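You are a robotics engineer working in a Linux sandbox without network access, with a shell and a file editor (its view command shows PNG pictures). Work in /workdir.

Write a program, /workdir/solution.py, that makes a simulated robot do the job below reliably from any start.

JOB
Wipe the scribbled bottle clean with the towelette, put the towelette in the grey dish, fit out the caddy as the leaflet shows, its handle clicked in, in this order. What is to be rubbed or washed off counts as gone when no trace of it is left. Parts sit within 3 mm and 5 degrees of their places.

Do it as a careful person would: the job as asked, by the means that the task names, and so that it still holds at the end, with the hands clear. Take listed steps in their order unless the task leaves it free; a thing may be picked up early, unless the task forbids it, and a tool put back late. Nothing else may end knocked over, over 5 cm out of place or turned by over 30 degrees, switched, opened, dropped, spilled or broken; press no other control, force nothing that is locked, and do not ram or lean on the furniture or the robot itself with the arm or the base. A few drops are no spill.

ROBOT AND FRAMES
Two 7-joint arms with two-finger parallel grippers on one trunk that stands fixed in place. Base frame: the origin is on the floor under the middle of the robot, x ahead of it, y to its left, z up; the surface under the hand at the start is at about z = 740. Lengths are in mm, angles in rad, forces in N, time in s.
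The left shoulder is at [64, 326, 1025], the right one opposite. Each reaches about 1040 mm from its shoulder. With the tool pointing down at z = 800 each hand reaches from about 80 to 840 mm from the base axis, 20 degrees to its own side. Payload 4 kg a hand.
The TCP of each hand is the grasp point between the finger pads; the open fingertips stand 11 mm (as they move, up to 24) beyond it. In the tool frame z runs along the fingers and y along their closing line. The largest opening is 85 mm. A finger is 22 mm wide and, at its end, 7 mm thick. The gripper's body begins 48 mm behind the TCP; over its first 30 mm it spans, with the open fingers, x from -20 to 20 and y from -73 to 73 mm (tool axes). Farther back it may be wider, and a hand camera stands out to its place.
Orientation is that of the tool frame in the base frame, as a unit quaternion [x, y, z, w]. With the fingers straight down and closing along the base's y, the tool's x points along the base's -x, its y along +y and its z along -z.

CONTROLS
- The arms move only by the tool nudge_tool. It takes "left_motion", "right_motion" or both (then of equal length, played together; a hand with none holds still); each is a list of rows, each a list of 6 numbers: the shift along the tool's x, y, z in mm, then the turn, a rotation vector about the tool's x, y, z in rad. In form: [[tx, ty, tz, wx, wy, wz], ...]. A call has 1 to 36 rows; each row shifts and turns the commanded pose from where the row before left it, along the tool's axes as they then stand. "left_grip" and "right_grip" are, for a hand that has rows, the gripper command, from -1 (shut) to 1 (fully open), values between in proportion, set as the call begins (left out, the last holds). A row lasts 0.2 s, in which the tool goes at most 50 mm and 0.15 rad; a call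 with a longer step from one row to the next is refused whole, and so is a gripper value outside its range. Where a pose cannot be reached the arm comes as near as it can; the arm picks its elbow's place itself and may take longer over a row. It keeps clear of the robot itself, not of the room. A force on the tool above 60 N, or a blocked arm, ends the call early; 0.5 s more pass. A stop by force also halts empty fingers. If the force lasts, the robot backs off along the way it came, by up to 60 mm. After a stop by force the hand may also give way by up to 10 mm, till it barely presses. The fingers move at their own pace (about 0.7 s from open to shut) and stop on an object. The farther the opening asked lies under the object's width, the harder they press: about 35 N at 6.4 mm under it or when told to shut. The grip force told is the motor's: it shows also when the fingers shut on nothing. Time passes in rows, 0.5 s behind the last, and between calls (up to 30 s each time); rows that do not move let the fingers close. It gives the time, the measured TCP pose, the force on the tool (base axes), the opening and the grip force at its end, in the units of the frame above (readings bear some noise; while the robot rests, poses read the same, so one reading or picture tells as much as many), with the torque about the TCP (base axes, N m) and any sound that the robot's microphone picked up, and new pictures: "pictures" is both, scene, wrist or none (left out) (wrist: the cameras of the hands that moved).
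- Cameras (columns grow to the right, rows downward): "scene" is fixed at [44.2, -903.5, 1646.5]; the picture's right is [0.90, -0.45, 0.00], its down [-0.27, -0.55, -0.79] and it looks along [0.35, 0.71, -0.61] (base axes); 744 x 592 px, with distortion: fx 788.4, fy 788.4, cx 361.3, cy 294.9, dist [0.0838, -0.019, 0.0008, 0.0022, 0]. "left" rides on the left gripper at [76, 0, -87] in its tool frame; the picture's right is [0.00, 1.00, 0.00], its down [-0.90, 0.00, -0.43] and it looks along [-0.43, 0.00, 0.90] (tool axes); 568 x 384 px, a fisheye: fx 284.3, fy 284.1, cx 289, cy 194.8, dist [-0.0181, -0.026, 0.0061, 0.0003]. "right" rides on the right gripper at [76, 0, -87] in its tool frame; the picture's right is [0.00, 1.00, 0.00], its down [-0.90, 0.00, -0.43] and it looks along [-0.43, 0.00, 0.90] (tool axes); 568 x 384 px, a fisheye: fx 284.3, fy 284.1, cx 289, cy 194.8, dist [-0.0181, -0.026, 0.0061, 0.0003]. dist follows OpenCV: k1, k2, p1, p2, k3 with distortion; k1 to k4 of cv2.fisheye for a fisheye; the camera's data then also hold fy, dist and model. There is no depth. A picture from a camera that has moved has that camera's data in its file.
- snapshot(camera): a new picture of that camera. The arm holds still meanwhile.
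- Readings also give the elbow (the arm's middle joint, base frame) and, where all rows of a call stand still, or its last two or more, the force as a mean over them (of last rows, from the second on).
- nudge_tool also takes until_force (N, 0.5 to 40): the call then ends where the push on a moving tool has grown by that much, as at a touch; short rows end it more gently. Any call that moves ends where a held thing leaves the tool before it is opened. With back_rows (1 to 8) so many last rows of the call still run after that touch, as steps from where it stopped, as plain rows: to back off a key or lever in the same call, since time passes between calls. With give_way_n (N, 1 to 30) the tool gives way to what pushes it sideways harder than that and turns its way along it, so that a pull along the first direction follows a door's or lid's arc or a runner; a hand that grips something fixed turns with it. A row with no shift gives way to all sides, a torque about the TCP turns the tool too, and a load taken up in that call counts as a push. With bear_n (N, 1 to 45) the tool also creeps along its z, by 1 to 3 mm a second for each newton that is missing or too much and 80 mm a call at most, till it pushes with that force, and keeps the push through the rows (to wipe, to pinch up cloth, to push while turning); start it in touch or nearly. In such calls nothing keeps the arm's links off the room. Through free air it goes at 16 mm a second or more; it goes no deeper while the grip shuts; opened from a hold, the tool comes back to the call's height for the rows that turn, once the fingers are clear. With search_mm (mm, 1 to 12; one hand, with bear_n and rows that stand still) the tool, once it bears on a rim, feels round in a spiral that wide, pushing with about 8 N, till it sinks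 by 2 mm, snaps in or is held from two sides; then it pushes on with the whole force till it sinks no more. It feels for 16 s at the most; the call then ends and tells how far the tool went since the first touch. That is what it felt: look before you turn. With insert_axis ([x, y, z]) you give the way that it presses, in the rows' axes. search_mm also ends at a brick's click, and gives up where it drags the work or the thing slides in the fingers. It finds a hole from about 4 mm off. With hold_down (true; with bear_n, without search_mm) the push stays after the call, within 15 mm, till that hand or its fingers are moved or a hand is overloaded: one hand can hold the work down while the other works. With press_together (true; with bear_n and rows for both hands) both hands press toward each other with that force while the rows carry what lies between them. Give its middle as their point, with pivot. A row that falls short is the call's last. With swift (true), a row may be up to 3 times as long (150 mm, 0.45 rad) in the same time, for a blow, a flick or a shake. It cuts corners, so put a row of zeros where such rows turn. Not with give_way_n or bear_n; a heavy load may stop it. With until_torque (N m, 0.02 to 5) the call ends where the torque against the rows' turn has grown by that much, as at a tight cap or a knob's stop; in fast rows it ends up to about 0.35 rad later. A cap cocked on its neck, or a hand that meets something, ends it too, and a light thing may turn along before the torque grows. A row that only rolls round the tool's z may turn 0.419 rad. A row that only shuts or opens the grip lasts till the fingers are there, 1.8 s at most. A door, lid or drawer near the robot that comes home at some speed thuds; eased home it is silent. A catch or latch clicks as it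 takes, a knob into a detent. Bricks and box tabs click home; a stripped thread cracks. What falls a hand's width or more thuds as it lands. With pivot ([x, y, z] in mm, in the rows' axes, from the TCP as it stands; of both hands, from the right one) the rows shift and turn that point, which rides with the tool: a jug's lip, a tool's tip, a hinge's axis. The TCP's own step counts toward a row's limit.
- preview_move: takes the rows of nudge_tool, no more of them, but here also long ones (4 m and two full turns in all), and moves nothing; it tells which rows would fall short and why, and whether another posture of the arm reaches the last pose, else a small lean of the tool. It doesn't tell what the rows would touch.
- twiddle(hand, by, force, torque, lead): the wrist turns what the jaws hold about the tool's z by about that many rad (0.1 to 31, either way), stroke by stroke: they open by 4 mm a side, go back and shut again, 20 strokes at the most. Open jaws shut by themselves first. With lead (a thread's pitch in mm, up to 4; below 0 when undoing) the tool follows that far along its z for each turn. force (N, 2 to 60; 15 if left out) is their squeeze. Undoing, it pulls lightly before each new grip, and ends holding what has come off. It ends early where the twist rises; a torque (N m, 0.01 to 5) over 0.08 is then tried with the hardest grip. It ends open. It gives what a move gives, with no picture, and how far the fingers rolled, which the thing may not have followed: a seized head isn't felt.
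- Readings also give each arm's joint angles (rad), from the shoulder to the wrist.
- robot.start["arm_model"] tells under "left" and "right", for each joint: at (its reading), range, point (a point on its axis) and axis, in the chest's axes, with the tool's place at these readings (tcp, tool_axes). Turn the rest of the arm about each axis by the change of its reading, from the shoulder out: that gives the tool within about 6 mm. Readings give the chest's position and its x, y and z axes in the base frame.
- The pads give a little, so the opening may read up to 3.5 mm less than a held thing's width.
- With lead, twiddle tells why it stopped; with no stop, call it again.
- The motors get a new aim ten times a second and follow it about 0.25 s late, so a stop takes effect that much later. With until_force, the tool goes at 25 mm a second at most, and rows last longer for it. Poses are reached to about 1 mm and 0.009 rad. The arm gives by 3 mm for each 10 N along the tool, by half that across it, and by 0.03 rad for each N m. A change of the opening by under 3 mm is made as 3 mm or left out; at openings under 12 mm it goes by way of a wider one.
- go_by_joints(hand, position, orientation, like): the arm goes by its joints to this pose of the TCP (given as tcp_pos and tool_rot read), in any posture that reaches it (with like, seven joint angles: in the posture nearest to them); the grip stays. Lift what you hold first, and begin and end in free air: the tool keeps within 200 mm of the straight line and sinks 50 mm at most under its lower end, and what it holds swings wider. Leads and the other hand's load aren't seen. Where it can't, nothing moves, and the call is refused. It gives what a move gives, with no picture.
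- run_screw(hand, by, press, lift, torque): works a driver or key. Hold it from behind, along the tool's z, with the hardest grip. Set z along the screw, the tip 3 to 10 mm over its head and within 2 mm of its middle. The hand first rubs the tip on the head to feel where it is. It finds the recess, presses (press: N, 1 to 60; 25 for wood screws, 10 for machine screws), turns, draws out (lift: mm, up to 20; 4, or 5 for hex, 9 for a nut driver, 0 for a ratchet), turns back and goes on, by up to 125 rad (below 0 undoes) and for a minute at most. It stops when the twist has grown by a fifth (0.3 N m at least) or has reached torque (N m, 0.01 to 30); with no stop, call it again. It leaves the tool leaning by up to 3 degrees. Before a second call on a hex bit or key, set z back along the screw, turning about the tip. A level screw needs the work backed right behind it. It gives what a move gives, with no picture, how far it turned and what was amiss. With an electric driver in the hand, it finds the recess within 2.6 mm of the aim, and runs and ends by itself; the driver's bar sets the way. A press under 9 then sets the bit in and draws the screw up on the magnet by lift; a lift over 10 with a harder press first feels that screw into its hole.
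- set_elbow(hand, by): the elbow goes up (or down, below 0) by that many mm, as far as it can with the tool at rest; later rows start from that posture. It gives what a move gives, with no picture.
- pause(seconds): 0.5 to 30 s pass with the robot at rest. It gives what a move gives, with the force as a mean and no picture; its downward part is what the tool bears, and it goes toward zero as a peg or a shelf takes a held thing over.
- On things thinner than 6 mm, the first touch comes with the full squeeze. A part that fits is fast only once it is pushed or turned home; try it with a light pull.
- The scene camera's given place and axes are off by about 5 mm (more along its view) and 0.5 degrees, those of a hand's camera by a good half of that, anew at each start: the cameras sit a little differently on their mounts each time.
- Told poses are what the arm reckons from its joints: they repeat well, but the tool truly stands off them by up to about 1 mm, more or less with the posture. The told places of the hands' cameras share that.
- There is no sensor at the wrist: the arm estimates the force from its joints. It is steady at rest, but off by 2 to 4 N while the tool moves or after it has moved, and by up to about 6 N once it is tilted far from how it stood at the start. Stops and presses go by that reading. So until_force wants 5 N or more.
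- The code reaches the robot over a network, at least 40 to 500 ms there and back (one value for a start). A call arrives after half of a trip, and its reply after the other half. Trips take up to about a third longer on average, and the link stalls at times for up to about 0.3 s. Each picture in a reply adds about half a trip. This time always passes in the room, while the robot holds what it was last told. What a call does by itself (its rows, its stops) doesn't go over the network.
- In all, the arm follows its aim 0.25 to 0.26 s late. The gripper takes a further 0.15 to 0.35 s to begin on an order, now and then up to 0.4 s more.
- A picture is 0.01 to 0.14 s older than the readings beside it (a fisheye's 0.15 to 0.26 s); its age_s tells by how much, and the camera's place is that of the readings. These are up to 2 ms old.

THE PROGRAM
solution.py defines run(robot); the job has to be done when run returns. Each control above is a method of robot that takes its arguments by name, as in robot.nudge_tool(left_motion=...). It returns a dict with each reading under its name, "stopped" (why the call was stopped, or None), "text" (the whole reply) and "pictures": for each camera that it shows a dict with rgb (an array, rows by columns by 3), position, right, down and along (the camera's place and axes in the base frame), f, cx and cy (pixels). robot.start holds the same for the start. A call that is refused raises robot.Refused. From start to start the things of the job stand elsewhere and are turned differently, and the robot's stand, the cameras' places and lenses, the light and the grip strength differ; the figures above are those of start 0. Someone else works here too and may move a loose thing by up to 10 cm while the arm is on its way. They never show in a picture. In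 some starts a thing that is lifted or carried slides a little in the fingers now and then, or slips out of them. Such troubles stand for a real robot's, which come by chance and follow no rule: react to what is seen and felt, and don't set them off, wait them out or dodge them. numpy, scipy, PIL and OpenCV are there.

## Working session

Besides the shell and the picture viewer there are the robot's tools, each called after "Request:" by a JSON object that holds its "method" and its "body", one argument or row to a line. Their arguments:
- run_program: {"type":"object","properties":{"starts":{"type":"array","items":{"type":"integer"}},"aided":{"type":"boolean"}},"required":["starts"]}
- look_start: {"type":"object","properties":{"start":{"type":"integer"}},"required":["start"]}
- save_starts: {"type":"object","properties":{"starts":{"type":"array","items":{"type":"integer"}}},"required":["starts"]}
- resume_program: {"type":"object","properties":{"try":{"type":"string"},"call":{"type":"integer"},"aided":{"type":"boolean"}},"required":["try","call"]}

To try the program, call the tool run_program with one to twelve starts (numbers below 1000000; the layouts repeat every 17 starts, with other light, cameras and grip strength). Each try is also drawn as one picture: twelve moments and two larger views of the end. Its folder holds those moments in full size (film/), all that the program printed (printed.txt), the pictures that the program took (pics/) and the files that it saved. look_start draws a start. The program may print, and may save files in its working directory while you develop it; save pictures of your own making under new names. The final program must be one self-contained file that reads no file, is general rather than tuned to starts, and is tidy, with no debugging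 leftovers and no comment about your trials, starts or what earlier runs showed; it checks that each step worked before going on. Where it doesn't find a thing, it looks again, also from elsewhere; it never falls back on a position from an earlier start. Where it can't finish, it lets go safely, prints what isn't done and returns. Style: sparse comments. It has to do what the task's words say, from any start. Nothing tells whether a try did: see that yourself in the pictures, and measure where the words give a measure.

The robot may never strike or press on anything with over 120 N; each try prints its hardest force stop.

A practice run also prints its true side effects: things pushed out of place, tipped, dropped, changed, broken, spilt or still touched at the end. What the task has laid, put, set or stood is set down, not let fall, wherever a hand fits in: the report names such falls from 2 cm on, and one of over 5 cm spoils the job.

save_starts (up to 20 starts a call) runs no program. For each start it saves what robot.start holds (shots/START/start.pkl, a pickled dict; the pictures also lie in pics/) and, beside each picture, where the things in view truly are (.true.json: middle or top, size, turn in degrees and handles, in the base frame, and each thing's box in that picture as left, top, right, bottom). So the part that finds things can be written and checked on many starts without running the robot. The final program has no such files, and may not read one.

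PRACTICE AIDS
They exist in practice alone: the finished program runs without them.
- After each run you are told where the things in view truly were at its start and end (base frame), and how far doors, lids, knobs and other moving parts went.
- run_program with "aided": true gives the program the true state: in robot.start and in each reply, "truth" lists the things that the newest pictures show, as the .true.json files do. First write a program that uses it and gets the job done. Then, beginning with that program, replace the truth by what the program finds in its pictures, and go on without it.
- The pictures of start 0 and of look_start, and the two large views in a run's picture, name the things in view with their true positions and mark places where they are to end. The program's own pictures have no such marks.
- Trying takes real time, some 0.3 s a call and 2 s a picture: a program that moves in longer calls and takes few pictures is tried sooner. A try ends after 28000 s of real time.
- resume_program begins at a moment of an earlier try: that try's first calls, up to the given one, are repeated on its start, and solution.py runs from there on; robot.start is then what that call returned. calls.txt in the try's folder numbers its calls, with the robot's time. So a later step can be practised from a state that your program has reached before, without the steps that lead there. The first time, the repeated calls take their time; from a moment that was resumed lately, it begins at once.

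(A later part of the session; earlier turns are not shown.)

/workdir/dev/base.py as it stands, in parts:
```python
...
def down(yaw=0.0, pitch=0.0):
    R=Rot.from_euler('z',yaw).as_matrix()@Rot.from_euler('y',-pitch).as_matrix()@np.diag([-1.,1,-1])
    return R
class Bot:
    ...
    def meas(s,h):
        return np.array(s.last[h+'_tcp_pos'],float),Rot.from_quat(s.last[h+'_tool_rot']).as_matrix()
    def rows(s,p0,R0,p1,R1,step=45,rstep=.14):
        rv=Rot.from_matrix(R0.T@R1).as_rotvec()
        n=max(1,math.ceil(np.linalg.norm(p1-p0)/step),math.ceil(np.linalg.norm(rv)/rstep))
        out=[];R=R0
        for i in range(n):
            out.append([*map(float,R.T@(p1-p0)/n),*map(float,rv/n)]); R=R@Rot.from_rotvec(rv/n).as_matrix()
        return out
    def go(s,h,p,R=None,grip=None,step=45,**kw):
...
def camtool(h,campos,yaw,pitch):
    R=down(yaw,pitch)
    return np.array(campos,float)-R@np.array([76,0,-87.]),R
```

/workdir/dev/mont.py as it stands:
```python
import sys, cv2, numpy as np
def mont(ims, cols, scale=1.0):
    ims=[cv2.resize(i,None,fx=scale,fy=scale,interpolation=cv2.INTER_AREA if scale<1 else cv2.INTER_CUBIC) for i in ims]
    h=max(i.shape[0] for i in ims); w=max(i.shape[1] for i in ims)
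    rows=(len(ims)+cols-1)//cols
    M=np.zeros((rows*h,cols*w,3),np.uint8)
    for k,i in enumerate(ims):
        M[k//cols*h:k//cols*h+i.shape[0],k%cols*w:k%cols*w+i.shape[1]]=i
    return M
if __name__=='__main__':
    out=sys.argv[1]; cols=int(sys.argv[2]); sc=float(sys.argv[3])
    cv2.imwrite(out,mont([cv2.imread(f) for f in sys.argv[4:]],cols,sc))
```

Request:
{"method": "run_program", "body": {
  "starts": [0]
}}

```text
start 0: the program ran to its end; ended at 34 s after 27 calls; force stops 0; side effects: none; picture: runs/003_start0/film.png
truly, at the start (base frame, mm): towelette middle [353.0, 119.0, 745.0], its own corners [[294.0, 192.0, 740.0], [287.0, 63.0, 741.0], [411.0, 51.0, 742.0], [419.0, 187.0, 740.0]], 92% lying open; scribbled bottle middle [676.0, 154.0, 806.0], turned -114.0 degrees; grey dish top [363.0, 390.0, 743.0], turned -90.0 degrees; toiletry caddy middle [552.0, 113.0, 775.0], turned -87.0 degrees; long divider middle [600.0, 413.0, 783.0], turned -82.0 degrees; short divider middle [521.0, 402.0, 783.0], turned -82.0 degrees; short divider middle [561.0, 407.0, 783.0], turned -82.0 degrees; bath foam bottle middle [361.0, -162.0, 803.0], turned 156.0 degrees; hair oil bottle middle [583.0, -138.0, 804.0], turned 59.0 degrees; talc shaker middle [360.0, 5.0, 797.0], turned 10.0 degrees; hand cream tube middle [515.0, -319.0, 800.0], turned 124.0 degrees; deodorant stick middle [333.0, -277.0, 796.0], turned 79.0 degrees; carrying handle middle [640.0, 419.0, 815.0], turned -82.0 degrees; grey dish middle [363.0, 390.0, 751.0], turned -90.0 degrees; divider stand middle [581.0, 410.0, 752.0], turned -82.0 degrees
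truly, at the end (base frame, mm): towelette middle [353.0, 119.0, 745.0], its own corners [[294.0, 192.0, 740.0], [287.0, 63.0, 741.0], [411.0, 51.0, 742.0], [419.0, 187.0, 740.0]], 92% lying open; scribbled bottle middle [676.0, 154.0, 806.0], turned -114.0 degrees; grey dish top [363.0, 390.0, 743.0], turned -90.0 degrees; toiletry caddy middle [552.0, 113.0, 775.0], turned -87.0 degrees; long divider middle [600.0, 413.0, 783.0], turned -82.0 degrees; short divider middle [521.0, 402.0, 783.0], turned -82.0 degrees; short divider middle [561.0, 407.0, 783.0], turned -82.0 degrees; bath foam bottle middle [361.0, -162.0, 803.0], turned 156.0 degrees; hair oil bottle middle [583.0, -138.0, 804.0], turned 59.0 degrees; talc shaker middle [360.0, 5.0, 797.0], turned 10.0 degrees; hand cream tube middle [515.0, -319.0, 800.0], turned 124.0 degrees; deodorant stick middle [333.0, -277.0, 796.0], turned 79.0 degrees; carrying handle middle [640.0, 419.0, 815.0], turned -82.0 degrees; rack post middle [468.0, 782.0, 795.0], turned 90.0 degrees; rack post middle [526.0, 782.0, 795.0], turned 90.0 degrees; divider stand middle [581.0, 410.0, 752.0], turned -82.0 degrees
left go [ 450  560 1100] err [ 0.5 -0.5 -0.5] 0.003 None [1.887, -0.911, 1.293, 1.304, 0.958, 1.95, 2.876] 2.6
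right go [701.2 -60.  944.2] err [ 0.8  0.  -0.2] 0.006 None [0.524, 0.787, 0.134, 1.065, 0.059, 0.979, 2.676] 5.2
   cam in tool [ 75.14  -1.1  -87.97]
right go [744.8 -60.  869. ] err [-0.1  0.4  0.3] 0.008 None [0.447, 1.028, 0.089, 0.775, 0.028, 1.115, 2.717] 6.4
   cam in tool [ 75.53  -1.73 -87.69]
right go [744.8  45.  869. ] err [-1.1 -0.1  0.3] 0.002 None [0.56, 1.265, 0.094, 0.246, 0.035, 1.424, 2.599] 8.0
   cam in tool [ 74.89  -1.6  -87.86]
right go [809.3 -60.  992.7] err [ 0.2 -0.4 -0.8] 0.007 None [0.473, 0.939, 0.175, 0.674, 0.061, 1.056, 2.724] 9.6
   cam in tool [ 74.58  -1.89 -87.11]
right go [809.3  45.  992.7] err [-0.1 -6.9  0.6] 0.011 None [0.557, 1.229, 0.197, 0.03, 0.073, 1.421, 2.609] 11.9
   cam in tool [ 74.8   -1.29 -86.99]
right go [809.3 150.  992.7] err [  -1.2 -107.9    0.3] 0.016 None [0.56, 1.234, 0.199, 0.019, 0.073, 1.424, 2.604] 13.4
   cam in tool [ 74.95  -0.87 -87.4 ]
right go [809.3 250.  992.7] err [  -2.1 -202.7   -0.7] 0.02 None [0.572, 1.227, 0.216, 0.044, 0.068, 1.405, 2.595] 15.2
   cam in tool [ 74.79  -1.63 -87.41]
right go [ 560  113 1000] err [-0.1 -1.2  0.6] 0.006 None [0.73, 1.023, 0.059, 0.335, -0.054, 1.782, 2.435] 18.0
right go [545.9 117.  838. ] err [ 1.1 -0.1  0.9] 0.006 None [0.764, 1.025, 0.063, 0.852, -0.054, 1.262, 2.478] 19.5
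   cam in tool [ 76.31  -2.35 -87.07]
right go [575.9  74.  838. ] err [-0.9 -0.5 -1. ] 0.007 None [0.677, 1.014, 0.045, 0.883, -0.047, 1.25, 2.555] 20.8
   cam in tool [ 75.12  -1.89 -87.56]
right go [540  50 950] err [-0.7  0.   0.2] 0.004 None [0.705, 0.803, 0.082, 0.951, -0.056, 1.391, 2.505] 22.2
right go [556.   24.1 838. ] err [-0.9  0.5  0.3] 0.008 None [0.799, 0.913, 0.386, 1.143, -0.326, 1.148, 1.21] 25.8
   cam in tool [ 74.44   0.9  -88.23]
right go [555.1 -29.7 826.1] err [ 0.6  0.2 -0.1] 0.005 None [0.616, 0.812, 0.288, 1.412, -0.473, 0.927, 1.484] 27.8
   cam in tool [ 74.99   0.92 -87.96]
right go [ 540   50 1000] err [ 0.7 -0.2  0.9] 0.007 None [0.679, 0.782, 0.033, 0.827, -0.024, 1.527, 2.491] 31.6
right go [ 400 -200 1100] err [-0.9  0.5  0.4] 0.006 None [0.414, 0.122, 0.061, 1.552, -0.009, 1.471, 2.791] 34.4
```

```bash
cd /workdir
python3 - <<'E'
import cv2,glob,sys
sys.path.insert(0,'dev')
from mont import mont
f=sorted(glob.glob('runs/003_start0/pics/*right.png'))[1:]
ims=[cv2.imread(x) for x in f]
cv2.imwrite('out/a.png',mont([cv2.rotate(ims[i][0:280,84:484],cv2.ROTATE_180) for i in (1,2,3,4)],2,2.3))
cv2.imwrite('out/b.png',mont([ims[i][0:330] for i in (7,8,9,10)],2,1.7))
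E
```

```text
(no output)
```

View /workdir/out/a.png

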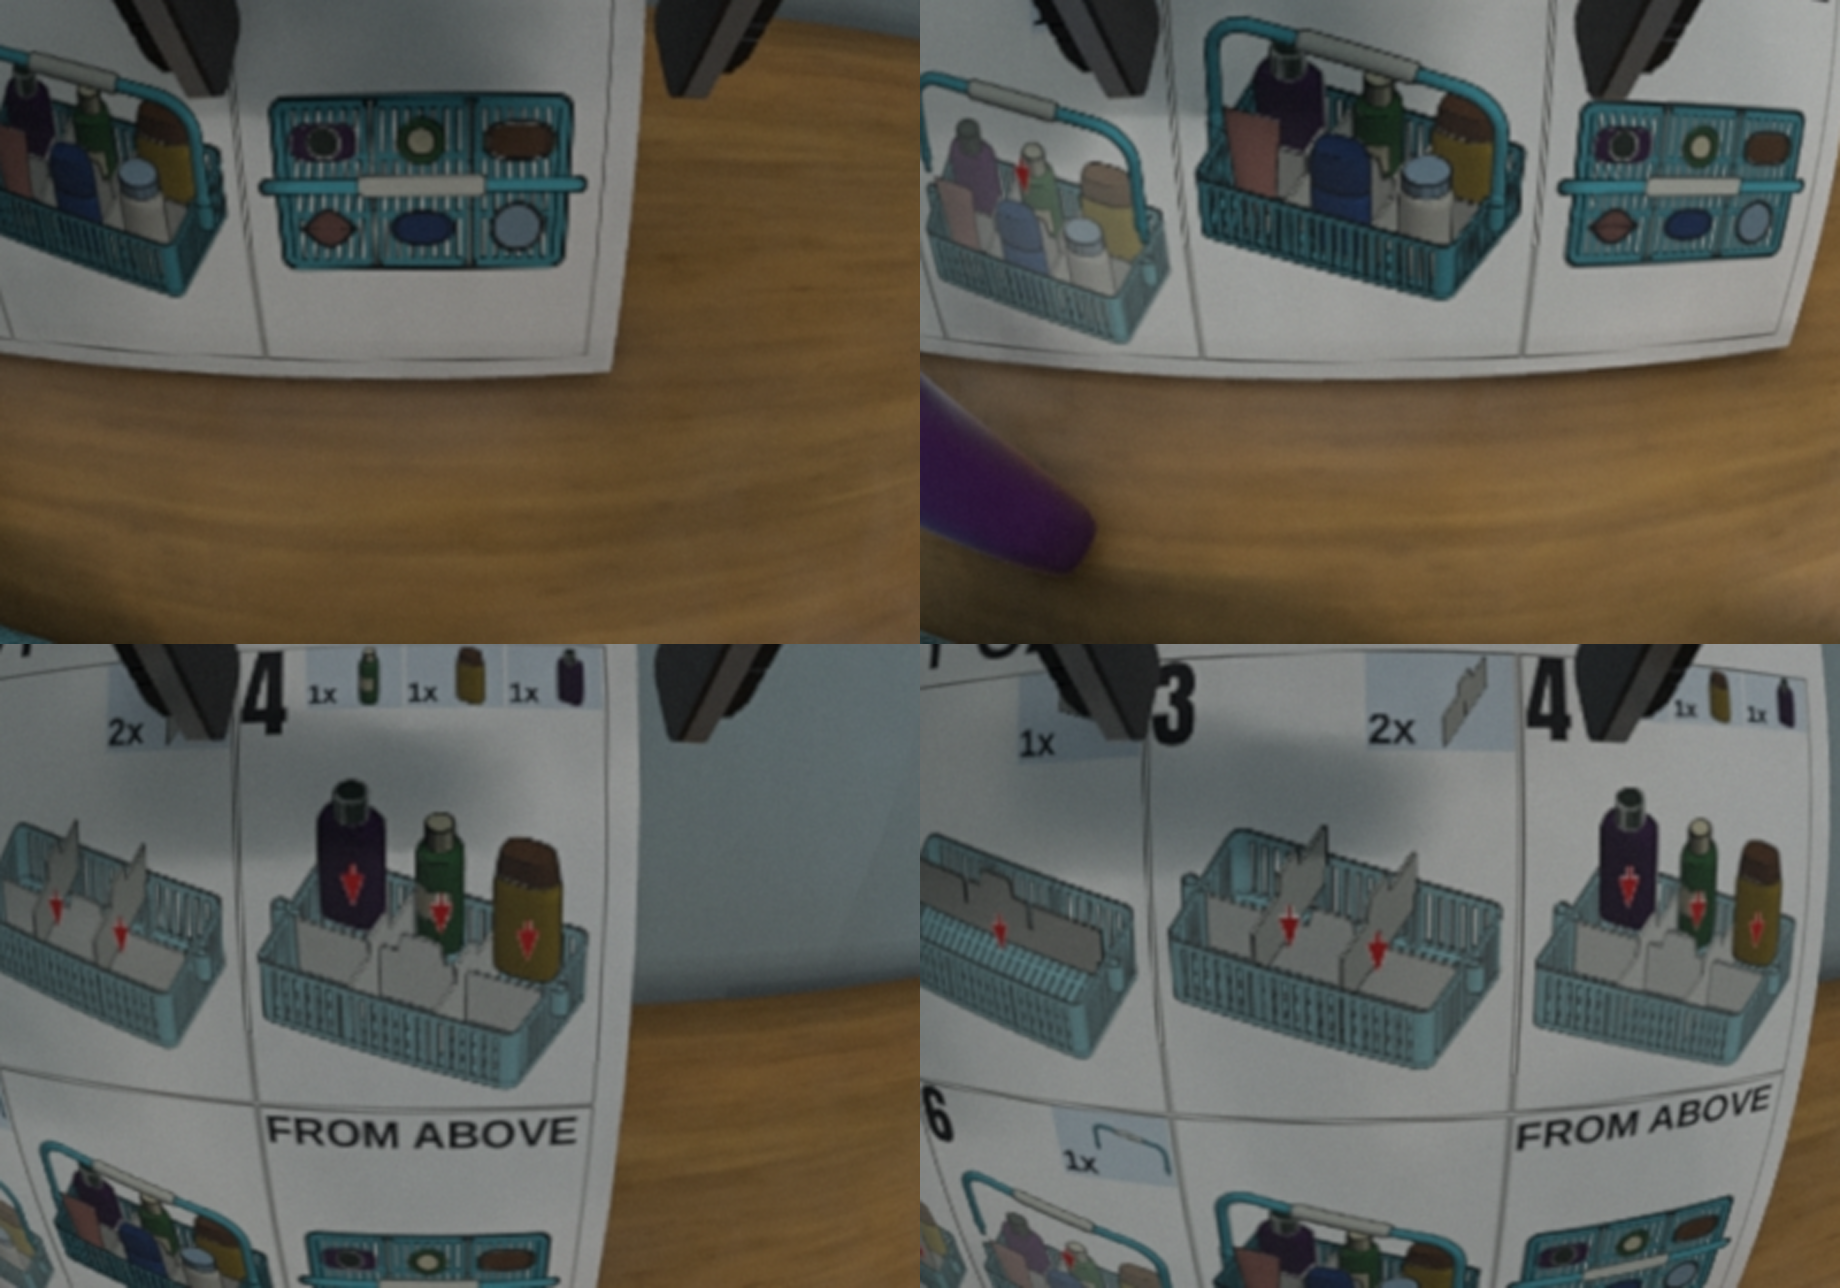

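View /workdir/out/b.png

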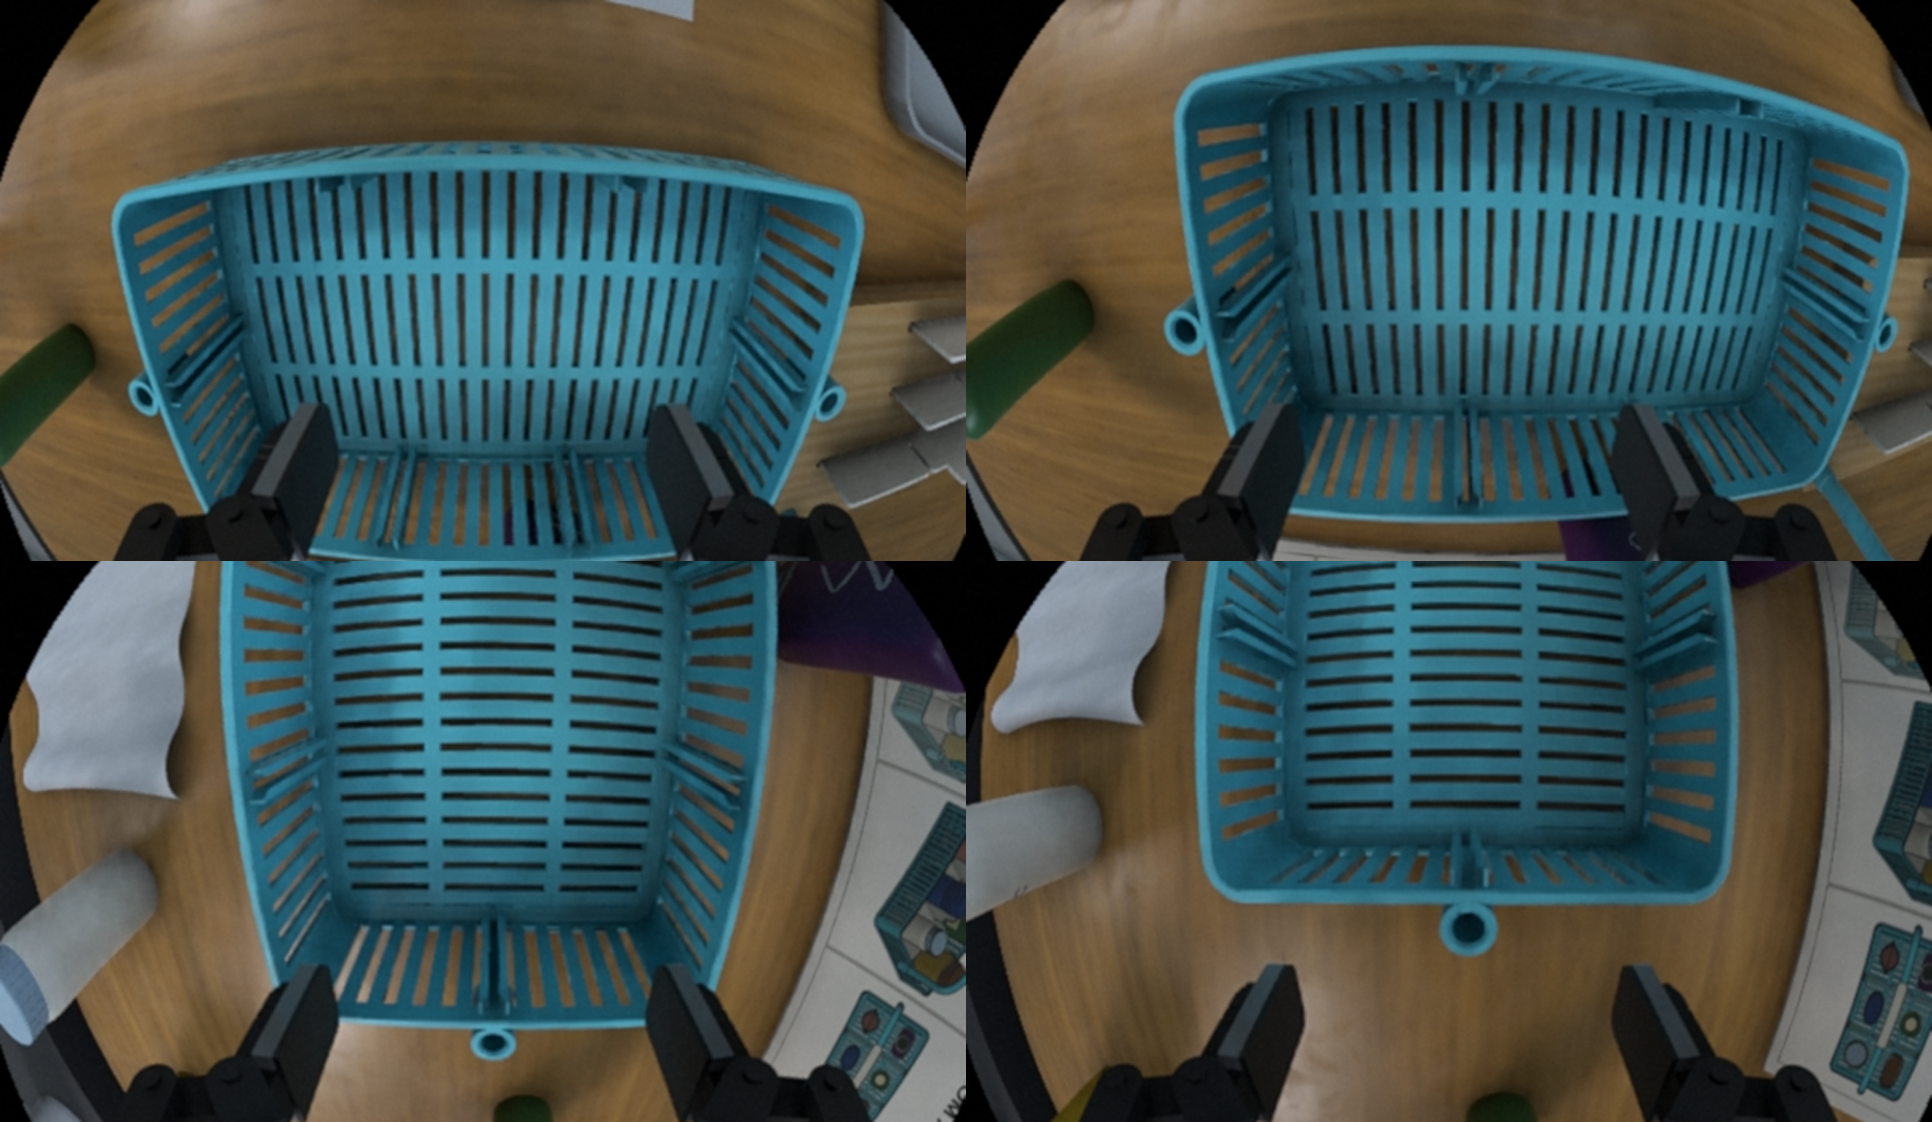

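```bash
cd /workdir
cat > dev/e1.py <<'E'
def run(robot):
    b=Bot(robot)
    h='right'
    def rep(tag,p,R):
        p1,R1=b.meas(h); print(tag,'err',np.round(p1-p,1),np.round(Rot.from_matrix(R1@R.T).as_rotvec()*1000,0),b.last['time_s'],b.last[h+'_wrist_force'])
    p,R=b.meas(h)
    def cmd(p1,R1,**kw):
        nonlocal p,R
        b.last=robot.nudge_tool(right_motion=b.rows(p,R,np.array(p1,float),R1),**kw); p,R=np.array(p1,float),R1
    for tgt,yaw in [((500,-100,1000),0),((560,0,950),-60),((450,-250,1000),-120),((600,-100,980),-170)]:
        cmd(tgt,down(np.radians(yaw))); rep('move',p,R)
        cmd(p,R); rep(' zero',p,R)
        b.last=robot.pause(seconds=1); rep(' pause',p,R)
        for d in (.3,.3,.3,.3,-.3,-.3,-.3,-.3):
            cmd(p+[d,0,0],R); rep(f'  {d}',p,R)
    for d in (.003,.003,.003,-.003,-.003,-.003):
        cmd(p,Rot.from_rotvec([0,0,d]).as_matrix()@R); rep(f'  rot {d}',p,R)
    r=robot.preview_move(right_motion=[[100,0,0,0,0,0],[300,0,0,0,0,0],[-400,0,0,0,0,0]]); print(r)
    r=robot.preview_move(right_motion=[[-100,0,0,0,0,0],[0,0,0,0,0,1]]); print(r)
    r=robot.go_by_joints(hand='left',position=[450,400,1100],orientation=[1,0,0,0],like=[0,.4,0,1.3,0,1.4,0]); print(r['text'])
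    r=robot.nudge_tool(right_motion=[[0]*6],right_grip=0,pictures='wrist'); print({k:v for k,v in r.items() if k not in('pictures','text','truth')}); print([t for t in r['truth'] if 'scrib' in str(t)] if isinstance(r['truth'],list) else str(r['truth'])[:600])
E
cat dev/base.py dev/e1.py > solution.py
```

```text
(no output)
```

Request:
{"method": "run_program", "body": {
  "starts": [0],
  "aided": true
}}

```text
start 0: the program ran to its end; ended at 59 s after 54 calls; force stops 0; side effects: none; picture: runs/004_start0/film.png
truly, at the start (base frame, mm): towelette middle [353.0, 119.0, 745.0], its own corners [[294.0, 192.0, 740.0], [287.0, 63.0, 741.0], [411.0, 51.0, 742.0], [419.0, 187.0, 740.0]], 92% lying open; scribbled bottle middle [676.0, 154.0, 806.0], turned -114.0 degrees; grey dish top [363.0, 390.0, 743.0], turned -90.0 degrees; toiletry caddy middle [552.0, 113.0, 775.0], turned -87.0 degrees; long divider middle [600.0, 413.0, 783.0], turned -82.0 degrees; short divider middle [521.0, 402.0, 783.0], turned -82.0 degrees; short divider middle [561.0, 407.0, 783.0], turned -82.0 degrees; bath foam bottle middle [361.0, -162.0, 803.0], turned 156.0 degrees; hair oil bottle middle [583.0, -138.0, 804.0], turned 59.0 degrees; talc shaker middle [360.0, 5.0, 797.0], turned 10.0 degrees; hand cream tube middle [515.0, -319.0, 800.0], turned 124.0 degrees; deodorant stick middle [333.0, -277.0, 796.0], turned 79.0 degrees; carrying handle middle [640.0, 419.0, 815.0], turned -82.0 degrees; grey dish middle [363.0, 390.0, 751.0], turned -90.0 degrees; divider stand middle [581.0, 410.0, 752.0], turned -82.0 degrees
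truly, at the end (base frame, mm): towelette middle [353.0, 119.0, 745.0], its own corners [[294.0, 192.0, 740.0], [287.0, 63.0, 741.0], [411.0, 51.0, 742.0], [419.0, 187.0, 740.0]], 92% lying open; scribbled bottle middle [676.0, 154.0, 806.0], turned -114.0 degrees; grey dish top [363.0, 390.0, 743.0], turned -90.0 degrees; toiletry caddy middle [552.0, 113.0, 775.0], turned -87.0 degrees; long divider middle [600.0, 413.0, 783.0], turned -82.0 degrees; short divider middle [521.0, 402.0, 783.0], turned -82.0 degrees; short divider middle [561.0, 407.0, 783.0], turned -82.0 degrees; bath foam bottle middle [361.0, -162.0, 803.0], turned 156.0 degrees; hair oil bottle middle [583.0, -138.0, 804.0], turned 59.0 degrees; talc shaker middle [360.0, 5.0, 797.0], turned 10.0 degrees; hand cream tube middle [515.0, -319.0, 800.0], turned 124.0 degrees; deodorant stick middle [333.0, -277.0, 796.0], turned 79.0 degrees; carrying handle middle [640.0, 419.0, 815.0], turned -82.0 degrees; leaflet middle [825.0, 98.0, 873.0], turned -89.0 degrees; grey dish middle [363.0, 390.0, 751.0], turned -90.0 degrees; divider stand middle [581.0, 410.0, 752.0], turned -82.0 degrees
, 'centre': [333.0, -277.0, 796.0], 'size': [50.0, 30.0, 112.0], 'yaw': 79.0, 'tilt': 0, 'foot_top_z': [740.0, 852.0]}, {'name': 'carrying handle', 'centre': [640.0, 419.0, 815.0], 'size': [263.0, 18.0, 139.0], 'yaw': -82.0, 'tilt': 0, 'foot_top_z': [746.0, 885.0]}, {'name': 'leaflet', 'centre': [825.0, 98.0, 873.0], 'size': [420.0, 193.0, 265.0], 'yaw': -89.0, 'tilt': 0, 'foot_top_z': [740.0, 1005.0]}, {'name': 'grey dish', 'centre': [363.0, 390.0, 751.0], 'size': [190.0, 145.0, 22.0], 'yaw': -90.0, 'tilt': 0, 'foot_top_z': [740.0, 762.0]}, {'name': 'divider stand', 'centre': [581.0, 410.0, 752.0], 'size': [272.0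, 150.0, 24.0], 'yaw': -82.0, 'tilt': 0, 'foot_top_z': [740.0, 764.0]}], 'pictures': {}}
time_s: 57.4
left_tcp_pos: [450.1, 400.7, 1099.6]
left_tool_rot: [1.0, 0.001, -0.001, -0.001]
left_wrist_force: [0.8, 0.6, 0.6]
left_torque: [-0.09, 0.09, 0.06]
left_opening: 85.3
left_finger_force: 0.1
left_joint angles: [-0.162, 0.199, 0.023, 1.461, -0.002, 1.484, 0.183]
left_elbow: [141.9, 349.0, 1437.0]
right_tcp_pos: [599.7, -99.6, 980.1]
right_tool_rot: [0.996, 0.087, 0.001, -0.001]
right_wrist_force: [3.1, 0.7, 0.6]
right_torque: [-0.1, 0.47, -0.02]
right_opening: 85.3
right_finger_force: 0.0
right_joint angles: [0.724, 0.78, 0.742, 1.042, -0.499, 1.48, 0.077]
right_elbow: [289.0, -137.1, 1321.0]
chest position: [0.1, -0.2, 1024.9]
chest axes: [[1.0, 0.0, 0.0], [0.0, 1.0, 0.0], [0.0, 0.0, 1.0]]
{'stopped': None, 'time_s': 58.8, 'left_tcp_pos': [450.0, 400.6, 1099.8], 'left_tool_rot': [1.0, 0.0, -0.001, -0.001], 'left_wrist_force': [0.7, 0.5, 0.6], 'left_mean force': [0.79, 0.51, 0.47], 'left_torque': [-0.07, 0.05, 0.07], 'left_opening': 85.3, 'left_finger_force': 0.0, 'left_joint angles': [-0.162, 0.199, 0.023, 1.461, -0.002, 1.484, 0.185], 'left_elbow': [140.9, 348.9, 1436.8], 'right_tcp_pos': [599.7, -99.6, 980.1], 'right_tool_rot': [0.996, 0.087, 0.001, -0.001], 'right_wrist_force': [3.2, 0.8, 0.7], 'right_mean force': [3.17, 0.7, 0.62], 'right_torque': [-0.12, 0.48, -0.02], 'right_opening': 42.9, 'right_finger_force': 0.1, 'right_joint angles': [0.724, 0.78, 0.74, 1.042, -0.499, 1.48, 0.077], 'right_elbow': [289.0, -137.1, 1321.0], "right joints allow a turn about the tool's z of": [3.316, -3.316], 'chest position': [0.1, -0.2, 1024.9], 'chest axes': [[1.0, 0.0, 0.0], [0.0, 1.0, 0.0], [0.0, 0.0, 1.0]]}
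[{'name': 'scribbled bottle', 'centre': [676.0, 154.0, 806.0], 'size': [54.0, 32.0, 132.0], 'yaw': -114.0, 'tilt': 0, 'foot_top_z': [740.0, 872.0]}]
```

```bash
cd /workdir; cut -c1-700 runs/004_start0/printed.txt | head -52 | awk 'NR<=22 || NR>=34'
```

```text
move err [ 0.7 -0.1 -0.1] [2. 2. 0.] 1.6 [-0.4, 0.8, -1.0]
 zero err [-0.5 -0.2 -0.3] [0. 0. 0.] 2.5 [0.7, 0.4, -0.4]
 pause err [-0.5 -0.2 -0.3] [0. 0. 0.] 4.1 [0.8, 0.3, -0.5]
  0.3 err [-0.8 -0.2 -0.3] [0. 0. 0.] 4.9 [0.7, 0.4, -0.5]
  0.3 err [-1.1 -0.2 -0.3] [0. 0. 0.] 5.8 [0.7, 0.3, -0.5]
  0.3 err [-0.4  0.1  0.1] [0. 0. 0.] 6.6 [1.6, 1.5, -0.2]
  0.3 err [-0.7  0.1  0.3] [0. 0. 0.] 7.5 [1.6, 1.5, -0.3]
  -0.3 err [-0.4  0.1  0.2] [0. 0. 0.] 8.3 [1.5, 1.5, -0.2]
  -0.3 err [-0.1  0.1  0.2] [0. 0. 0.] 9.1 [1.6, 1.5, -0.3]
  -0.3 err [0.2 0.1 0.2] [0. 0. 0.] 10.0 [1.5, 1.5, -0.2]
  -0.3 err [0.5 0.1 0.2] [0. 0. 0.] 10.8 [1.6, 1.5, -0.3]
move err [ 0.5 -0.1  0.5] [-2.  1. -2.] 13.1 [0.9, 1.4, -0.2]
 zero err [-0.3  0.8  0.5] [-3. -1.  2.] 14.0 [0.7, 1.2, -1.6]
 pause err [-0.3  0.8  0.5] [-3. -1.  2.] 15.6 [0.8, 1.1, -1.6]
  0.3 err [-0.6  0.8  0.5] [-3. -1.  2.] 16.4 [0.8, 1.1, -1.6]
  0.3 err [ 0.4 -0.1  0.5] [-3. -1.  2.] 17.3 [0.7, 2.1, -1.5]
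  0.3 err [-0.1  0.   0.5] [-3. -1.  2.] 18.1 [0.7, 2.0, -1.4]
  0.3 err [-0.4  0.   0.5] [-3. -1.  2.] 18.9 [0.7, 2.1, -1.5]
  -0.3 err [-0.1  0.   0.5] [-3. -1.  2.] 19.8 [0.6, 2.1, -1.5]
  -0.3 err [0.2 0.  0.5] [-3. -1.  2.] 20.6 [0.7, 2.1, -1.5]
  -0.3 err [0.5 0.  0.5] [-3. -1.  2.] 21.4 [0.7, 2.0, -1.5]
  -0.3 err [-0.2  0.7  0.5] [-3. -1.  2.] 22.3 [1.0, 2.4, -1.7]
move err [-0.3  0.3 -1.5] [-0.  2. -2.] 35.8 [2.0, 0.2, -1.5]
 zero err [-0.4  0.3 -0.7] [ 2. -2. -0.] 36.7 [1.7, 0.1, -1.0]
 pause err [-0.4  0.3 -0.8] [ 2. -2. -0.] 38.3 [1.7, 0.1, -1.0]
  0.3 err [-0.7  0.3 -0.7] [ 2. -2. -0.] 39.1 [1.6, 0.0, -1.0]
  0.3 err [-0.3 -0.2  0.3] [ 2. -2. -0.] 40.0 [1.5, 0.2, -0.4]
  0.3 err [-0.7 -0.1  0.2] [ 2. -2. -0.] 40.8 [1.5, 0.2, -0.3]
  0.3 err [-1.  -0.1  0.3] [ 2. -2. -0.] 41.6 [1.5, 0.2, -0.4]
  -0.3 err [-0.7 -0.1  0.3] [ 2. -2. -0.] 42.5 [1.5, 0.2, -0.3]
  -0.3 err [-0.4 -0.1  0.2] [ 2. -2. -0.] 43.3 [1.5, 0.1, -0.3]
  -0.3 err [-0.1 -0.1  0.3] [ 2. -2. -0.] 44.2 [1.5, 0.2, -0.4]
  -0.3 err [-0.5  0.5  0.4] [ 2. -2. -0.] 45.0 [2.2, 0.9, 0.0]
  rot 0.003 err [-0.5  0.4  0.4] [ 2. -2. -3.] 45.9 [2.2, 0.9, 0.0]
  rot 0.003 err [-0.5  0.4  0.3] [ 2. -2. -6.] 46.7 [2.2, 0.9, -0.1]
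  rot 0.003 err [-0.4  0.4  0.4] [ 2. -2.  1.] 47.5 [1.1, 0.3, 0.7]
  rot -0.003 err [-0.5  0.4  0.4] [ 2. -2.  4.] 48.4 [1.1, 0.3, 0.7]
  rot -0.003 err [-0.5  0.4  0.4] [ 2. -2. -3.] 49.2 [1.8, 0.5, 0.3]
  rot -0.003 err [-0.4  0.4  0.3] [ 2. -2. -0.] 50.0 [1.8, 0.5, 0.3]
{'stopped': None, 'text': 'right hand would fall short: row 2, 3 (row 2: joint 4 at its end (1 is at the shoulder); short by 297.0 mm and 0.0 rad; another posture of the arm reaches the last pose)', 'right hand would fall short': 'row 2, 3 (row 2: joint 4 at its end (1 is at the shoulder); short by 297.0 mm and 0.0 rad; another posture of the arm reaches the last pose)', 'truth': [{'name': 'towelette', 'centre': [353.0, 119.0, 745.0], 'corners': [[287.0, 63.0, 741.0], [411.0, 51.0, 742.0], [419.0, 187.0, 740.0], [294.0, 192.0, 740.0]], 'top_z': 757.0, 'own_corners': [[294.0, 192.0, 740.0], [287.0, 63.0, 741.0], [411.0, 51.0, 742.0], [419.0, 187.0, 740.0]], 'lies_open': 0.92}, {'name': 'scrib
{'stopped': None, 'text': 'every row is in reach', 'every row is in reach': '', 'truth': [{'name': 'towelette', 'centre': [353.0, 119.0, 745.0], 'corners': [[287.0, 63.0, 741.0], [411.0, 51.0, 742.0], [419.0, 187.0, 740.0], [294.0, 192.0, 740.0]], 'top_z': 757.0, 'own_corners': [[294.0, 192.0, 740.0], [287.0, 63.0, 741.0], [411.0, 51.0, 742.0], [419.0, 187.0, 740.0]], 'lies_open': 0.92}, {'name': 'scribbled bottle', 'centre': [676.0, 154.0, 806.0], 'size': [54.0, 32.0, 132.0], 'yaw': -114.0, 'tilt': 0, 'foot_top_z': [740.0, 872.0]}, {'name': 'grey dish', 'top': [363.0, 390.0, 743.0], 'size': [182.0, 138.0], 'yaw': -90.0}, {'name': 'toiletry caddy', 'centre': [552.0, 113.0, 775.0], 'size': [2
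```

```bash
cd /workdir
python3 dev/mont.py out/a.png 4 0.8 shots/{1,2,3,4,5,6,7,8,9,10,11,12,13,14,15,16}/pics/000_right.png
```

```text
(no output)
```

View /workdir/out/a.png

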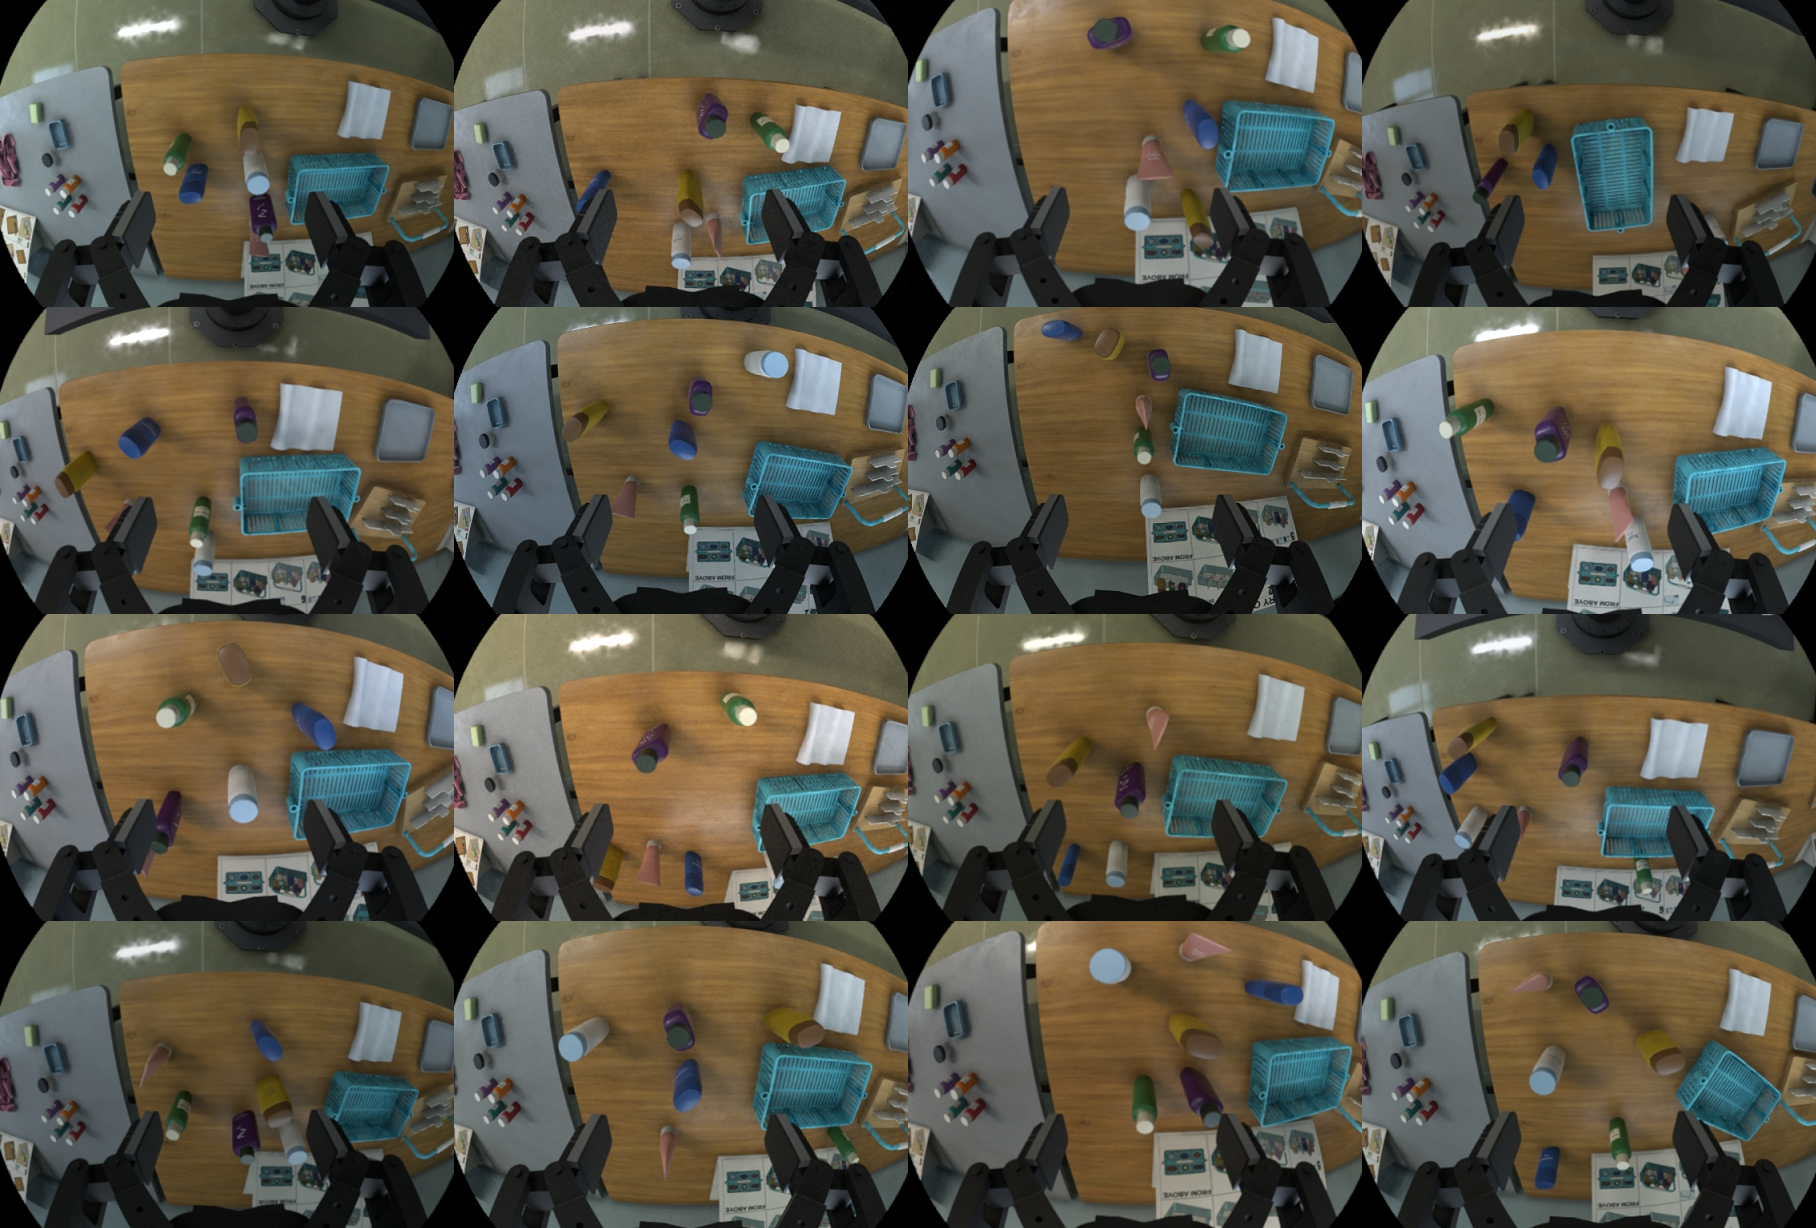

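```bash
cd /workdir; mkdir -p dev/src; cat > dev/src/00_geom.py <<'E'
"""Wipes the scribbled bottle, puts the towelette away and fits out the toiletry caddy."""
import math

import cv2
import numpy as np
from scipy import ndimage
from scipy.spatial.transform import Rotation

TABLE = 740.0
UP = np.array([0.0, 0.0, 1.0])
DOWN = np.diag([-1.0, 1.0, -1.0, 1.0])


class Trouble(Exception):
    """A step did not work; it may be tried again."""


class GiveUp(Exception):
    """The job cannot be finished."""


# ---------------------------------------------------------------- geometry

def unit(v):
    v = np.asarray(v, float)
    return v / np.maximum(np.linalg.norm(v, axis=-1, keepdims=True), 1e-12)


def wrap(angle, period=2 * math.pi):
    return (angle + period / 2) % period - period / 2


def shift(x, y=None, z=None):
    T = np.eye(4)
    T[:3, 3] = x if y is None else (x, y, z)
    return T


def turn(x, y=None, z=None):
    T = np.eye(4)
    T[:3, :3] = cv2.Rodrigues(np.array(x if y is None else (x, y, z), float))[0]
    return T


def upright(x, y, z, yaw):
    return shift(x, y, z) @ turn(0, 0, yaw)


def inverse(T):
    out = np.eye(4)
    out[:3, :3] = T[:3, :3].T
    out[:3, 3] = -T[:3, :3].T @ T[:3, 3]
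    return out


def carry(T, points):
    """Points carried by a pose, or by each of a stack of poses."""
    points = np.asarray(points, float)
    if T.ndim == 2:
        return points @ T[:3, :3].T + T[:3, 3]
    return points @ T[:, :3, :3].transpose(0, 2, 1) + T[:, None, :3, 3]


def rotvec(T):
    return Rotation.from_matrix(T[..., :3, :3]).as_rotvec()


def gap(A, B):
    """Distance and angle between two poses."""
    D = inverse(A) @ B
    return np.linalg.norm(D[:3, 3]), np.linalg.norm(rotvec(D))


def raised(T, dz):
    return shift(0, 0, dz) @ T


def turned_in_place(T, vector):
    return shift(T[:3, 3]) @ turn(vector) @ shift(-T[:3, 3]) @ T


def between(A, B, t):
    out = A @ turn(t * rotvec(inverse(A) @ B))
    out[:3, 3] = A[:3, 3] + t * (B[:3, 3] - A[:3, 3])
    return out


def lean_and_yaw(T):
    """Splits an orientation into a yaw and, after it, a turn about a level axis."""
    axis = np.cross(UP, T[:3, 2])
    lean = unit(axis) * math.atan2(np.linalg.norm(axis), T[2, 2])
    rest = turn(-lean) @ T
    return lean, math.atan2(rest[1, 0], rest[0, 0])


def yaw_of(T):
    return lean_and_yaw(T)[1]


def tilt_of(T):
    return math.acos(np.clip(T[2, 2], -1, 1))


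def heading(angle):
    return np.array([math.cos(angle), math.sin(angle), 0.0])


def hanging(point, yaw, lean=(0, 0, 0)):
    """A tool pose: fingers down, turned by yaw, then leant."""
    return shift(point) @ turn(lean) @ turn(0, 0, yaw) @ DOWN


def box_distance(points, box):
    """Signed distance to a box (middle, half sizes, radius of its upright edges)."""
    middle, half, radius = box
    q = np.abs(points - middle) - half
    flat = q[..., :2] + radius
    side = np.linalg.norm(np.maximum(flat, 0), axis=-1) + np.minimum(flat.max(-1), 0) - radius
    top = q[..., 2]
    return np.hypot(np.maximum(side, 0), np.maximum(top, 0)) + np.minimum(np.maximum(side, top), 0)


def block(x, y, z, radius=0.0):
    """A box from its ranges along the three axes."""
    low, high = np.array([x, y, z], float).T
    return (low + high) / 2, (high - low) / 2, radius

E
cat > dev/e1.py <<'E'
def run(robot):
    b=Bot(robot)
    def J(h,p,R,like=None):
        kw={} if like is None else dict(like=like)
        b.last=robot.go_by_joints(hand=h,position=list(map(float,p)),orientation=list(map(float,Rot.from_matrix(R).as_quat())),**kw); print(h,b.last[h+'_joint angles'],b.last['time_s'])
    def rec(tag,c):
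        b.last=robot.nudge_tool(**{c+'_motion':[[0]*6]},pictures='wrist')
        recs.append((tag,c,{k:v for k,v in b.last.items()}))
    recs=[]
    J('left',(470,150,1000),down(np.pi/2),[0,.4,0,1.3,0,1.4,1])
    p,R=camtool('right',(470,-150,1090),np.pi/2,np.radians(64.5))
    J('right',p,R,[0,.4,0,1.3,-1,1.4,0]); rec('open','right')
    for g in (-.1,-.93):
        b.go('left',(470,150,1000),down(np.pi/2),grip=g); robot.pause(seconds=1); rec(f'g{g}','right')
    b.go('left',(470,150,1000),down(np.pi)); rec('side','right')
    b.go('left',(470,150,900),down(np.pi)); rec('side2','right')
    b.go('left',(470,150,1000),down(np.pi*1.5),grip=1); rec('camside','right')
    import pickle; pickle.dump(recs,open('recs.pkl','wb'))
E
cat dev/base.py dev/e1.py > solution.py
```

```text
(no output)
```

Request:
{"method": "run_program", "body": {
  "starts": [0]
}}

```text
start 0: the program ran to its end; ended at 35 s after 15 calls; force stops 0; side effects: none; picture: runs/005_start0/film.png
truly, at the start (base frame, mm): towelette middle [353.0, 119.0, 745.0], its own corners [[294.0, 192.0, 740.0], [287.0, 63.0, 741.0], [411.0, 51.0, 742.0], [419.0, 187.0, 740.0]], 92% lying open; scribbled bottle middle [676.0, 154.0, 806.0], turned -114.0 degrees; grey dish top [363.0, 390.0, 743.0], turned -90.0 degrees; toiletry caddy middle [552.0, 113.0, 775.0], turned -87.0 degrees; long divider middle [600.0, 413.0, 783.0], turned -82.0 degrees; short divider middle [521.0, 402.0, 783.0], turned -82.0 degrees; short divider middle [561.0, 407.0, 783.0], turned -82.0 degrees; bath foam bottle middle [361.0, -162.0, 803.0], turned 156.0 degrees; hair oil bottle middle [583.0, -138.0, 804.0], turned 59.0 degrees; talc shaker middle [360.0, 5.0, 797.0], turned 10.0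 degrees; hand cream tube middle [515.0, -319.0, 800.0], turned 124.0 degrees; deodorant stick middle [333.0, -277.0, 796.0], turned 79.0 degrees; carrying handle middle [640.0, 419.0, 815.0], turned -82.0 degrees; grey dish middle [363.0, 390.0, 751.0], turned -90.0 degrees; divider stand middle [581.0, 410.0, 752.0], turned -82.0 degrees
truly, at the end (base frame, mm): towelette middle [353.0, 119.0, 745.0], its own corners [[294.0, 192.0, 740.0], [287.0, 63.0, 741.0], [411.0, 51.0, 742.0], [419.0, 187.0, 740.0]], 92% lying open; scribbled bottle middle [676.0, 154.0, 806.0], turned -114.0 degrees; grey dish top [363.0, 390.0, 743.0], turned -90.0 degrees; toiletry caddy middle [552.0, 113.0, 775.0], turned -87.0 degrees; long divider middle [600.0, 413.0, 783.0], turned -82.0 degrees; short divider middle [521.0, 402.0, 783.0], turned -82.0 degrees; short divider middle [561.0, 407.0, 783.0], turned -82.0 degrees; bath foam bottle middle [361.0, -162.0, 803.0], turned 156.0 degrees; hair oil bottle middle [583.0, -138.0, 804.0], turned 59.0 degrees; talc shaker middle [360.0, 5.0, 797.0], turned 10.0 degrees; hand cream tube middle [515.0, -319.0, 800.0], turned 124.0 degrees; deodorant stick middle [333.0, -277.0, 796.0], turned 79.0 degrees; carrying handle middle [640.0, 419.0, 815.0], turned -82.0 degrees; grey dish middle [363.0, 390.0, 751.0], turned -90.0 degrees; divider stand middle [581.0, 410.0, 752.0], turned -82.0 degrees; leaflet middle [825.0, 98.0, 873.0], turned -89.0 degrees
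left [0.278, 0.384, -0.194, 1.539, 0.079, 1.229, 1.091] 5.9
right [0.536, 0.396, 0.702, 1.799, -1.346, 1.571, -0.99] 16.4
left go [ 470  150 1000] err [ 0.   0.1 -0.3] 0.009 None [0.272, 0.379, -0.194, 1.55, 0.07, 1.216, 1.091] 18.8
left go [ 470  150 1000] err [ 0.1  0.  -0.3] 0.005 None [0.279, 0.384, -0.194, 1.539, 0.08, 1.229, 1.089] 22.7
left go [ 470  150 1000] err [-0.3  0.  -0.3] 0.005 None [0.49, 0.367, 0.115, 1.557, -0.047, 1.218, -0.37] 28.2
left go [470 150 900] err [-0.9  0.1 -0.2] 0.008 None [0.487, 0.483, 0.105, 1.73, -0.052, 0.934, -0.361] 30.4
left go [ 470  150 1000] err [ 0.4  0.1 -0.2] 0.003 None [0.745, 0.387, 0.482, 1.564, -0.187, 1.236, -1.805] 34.3
```

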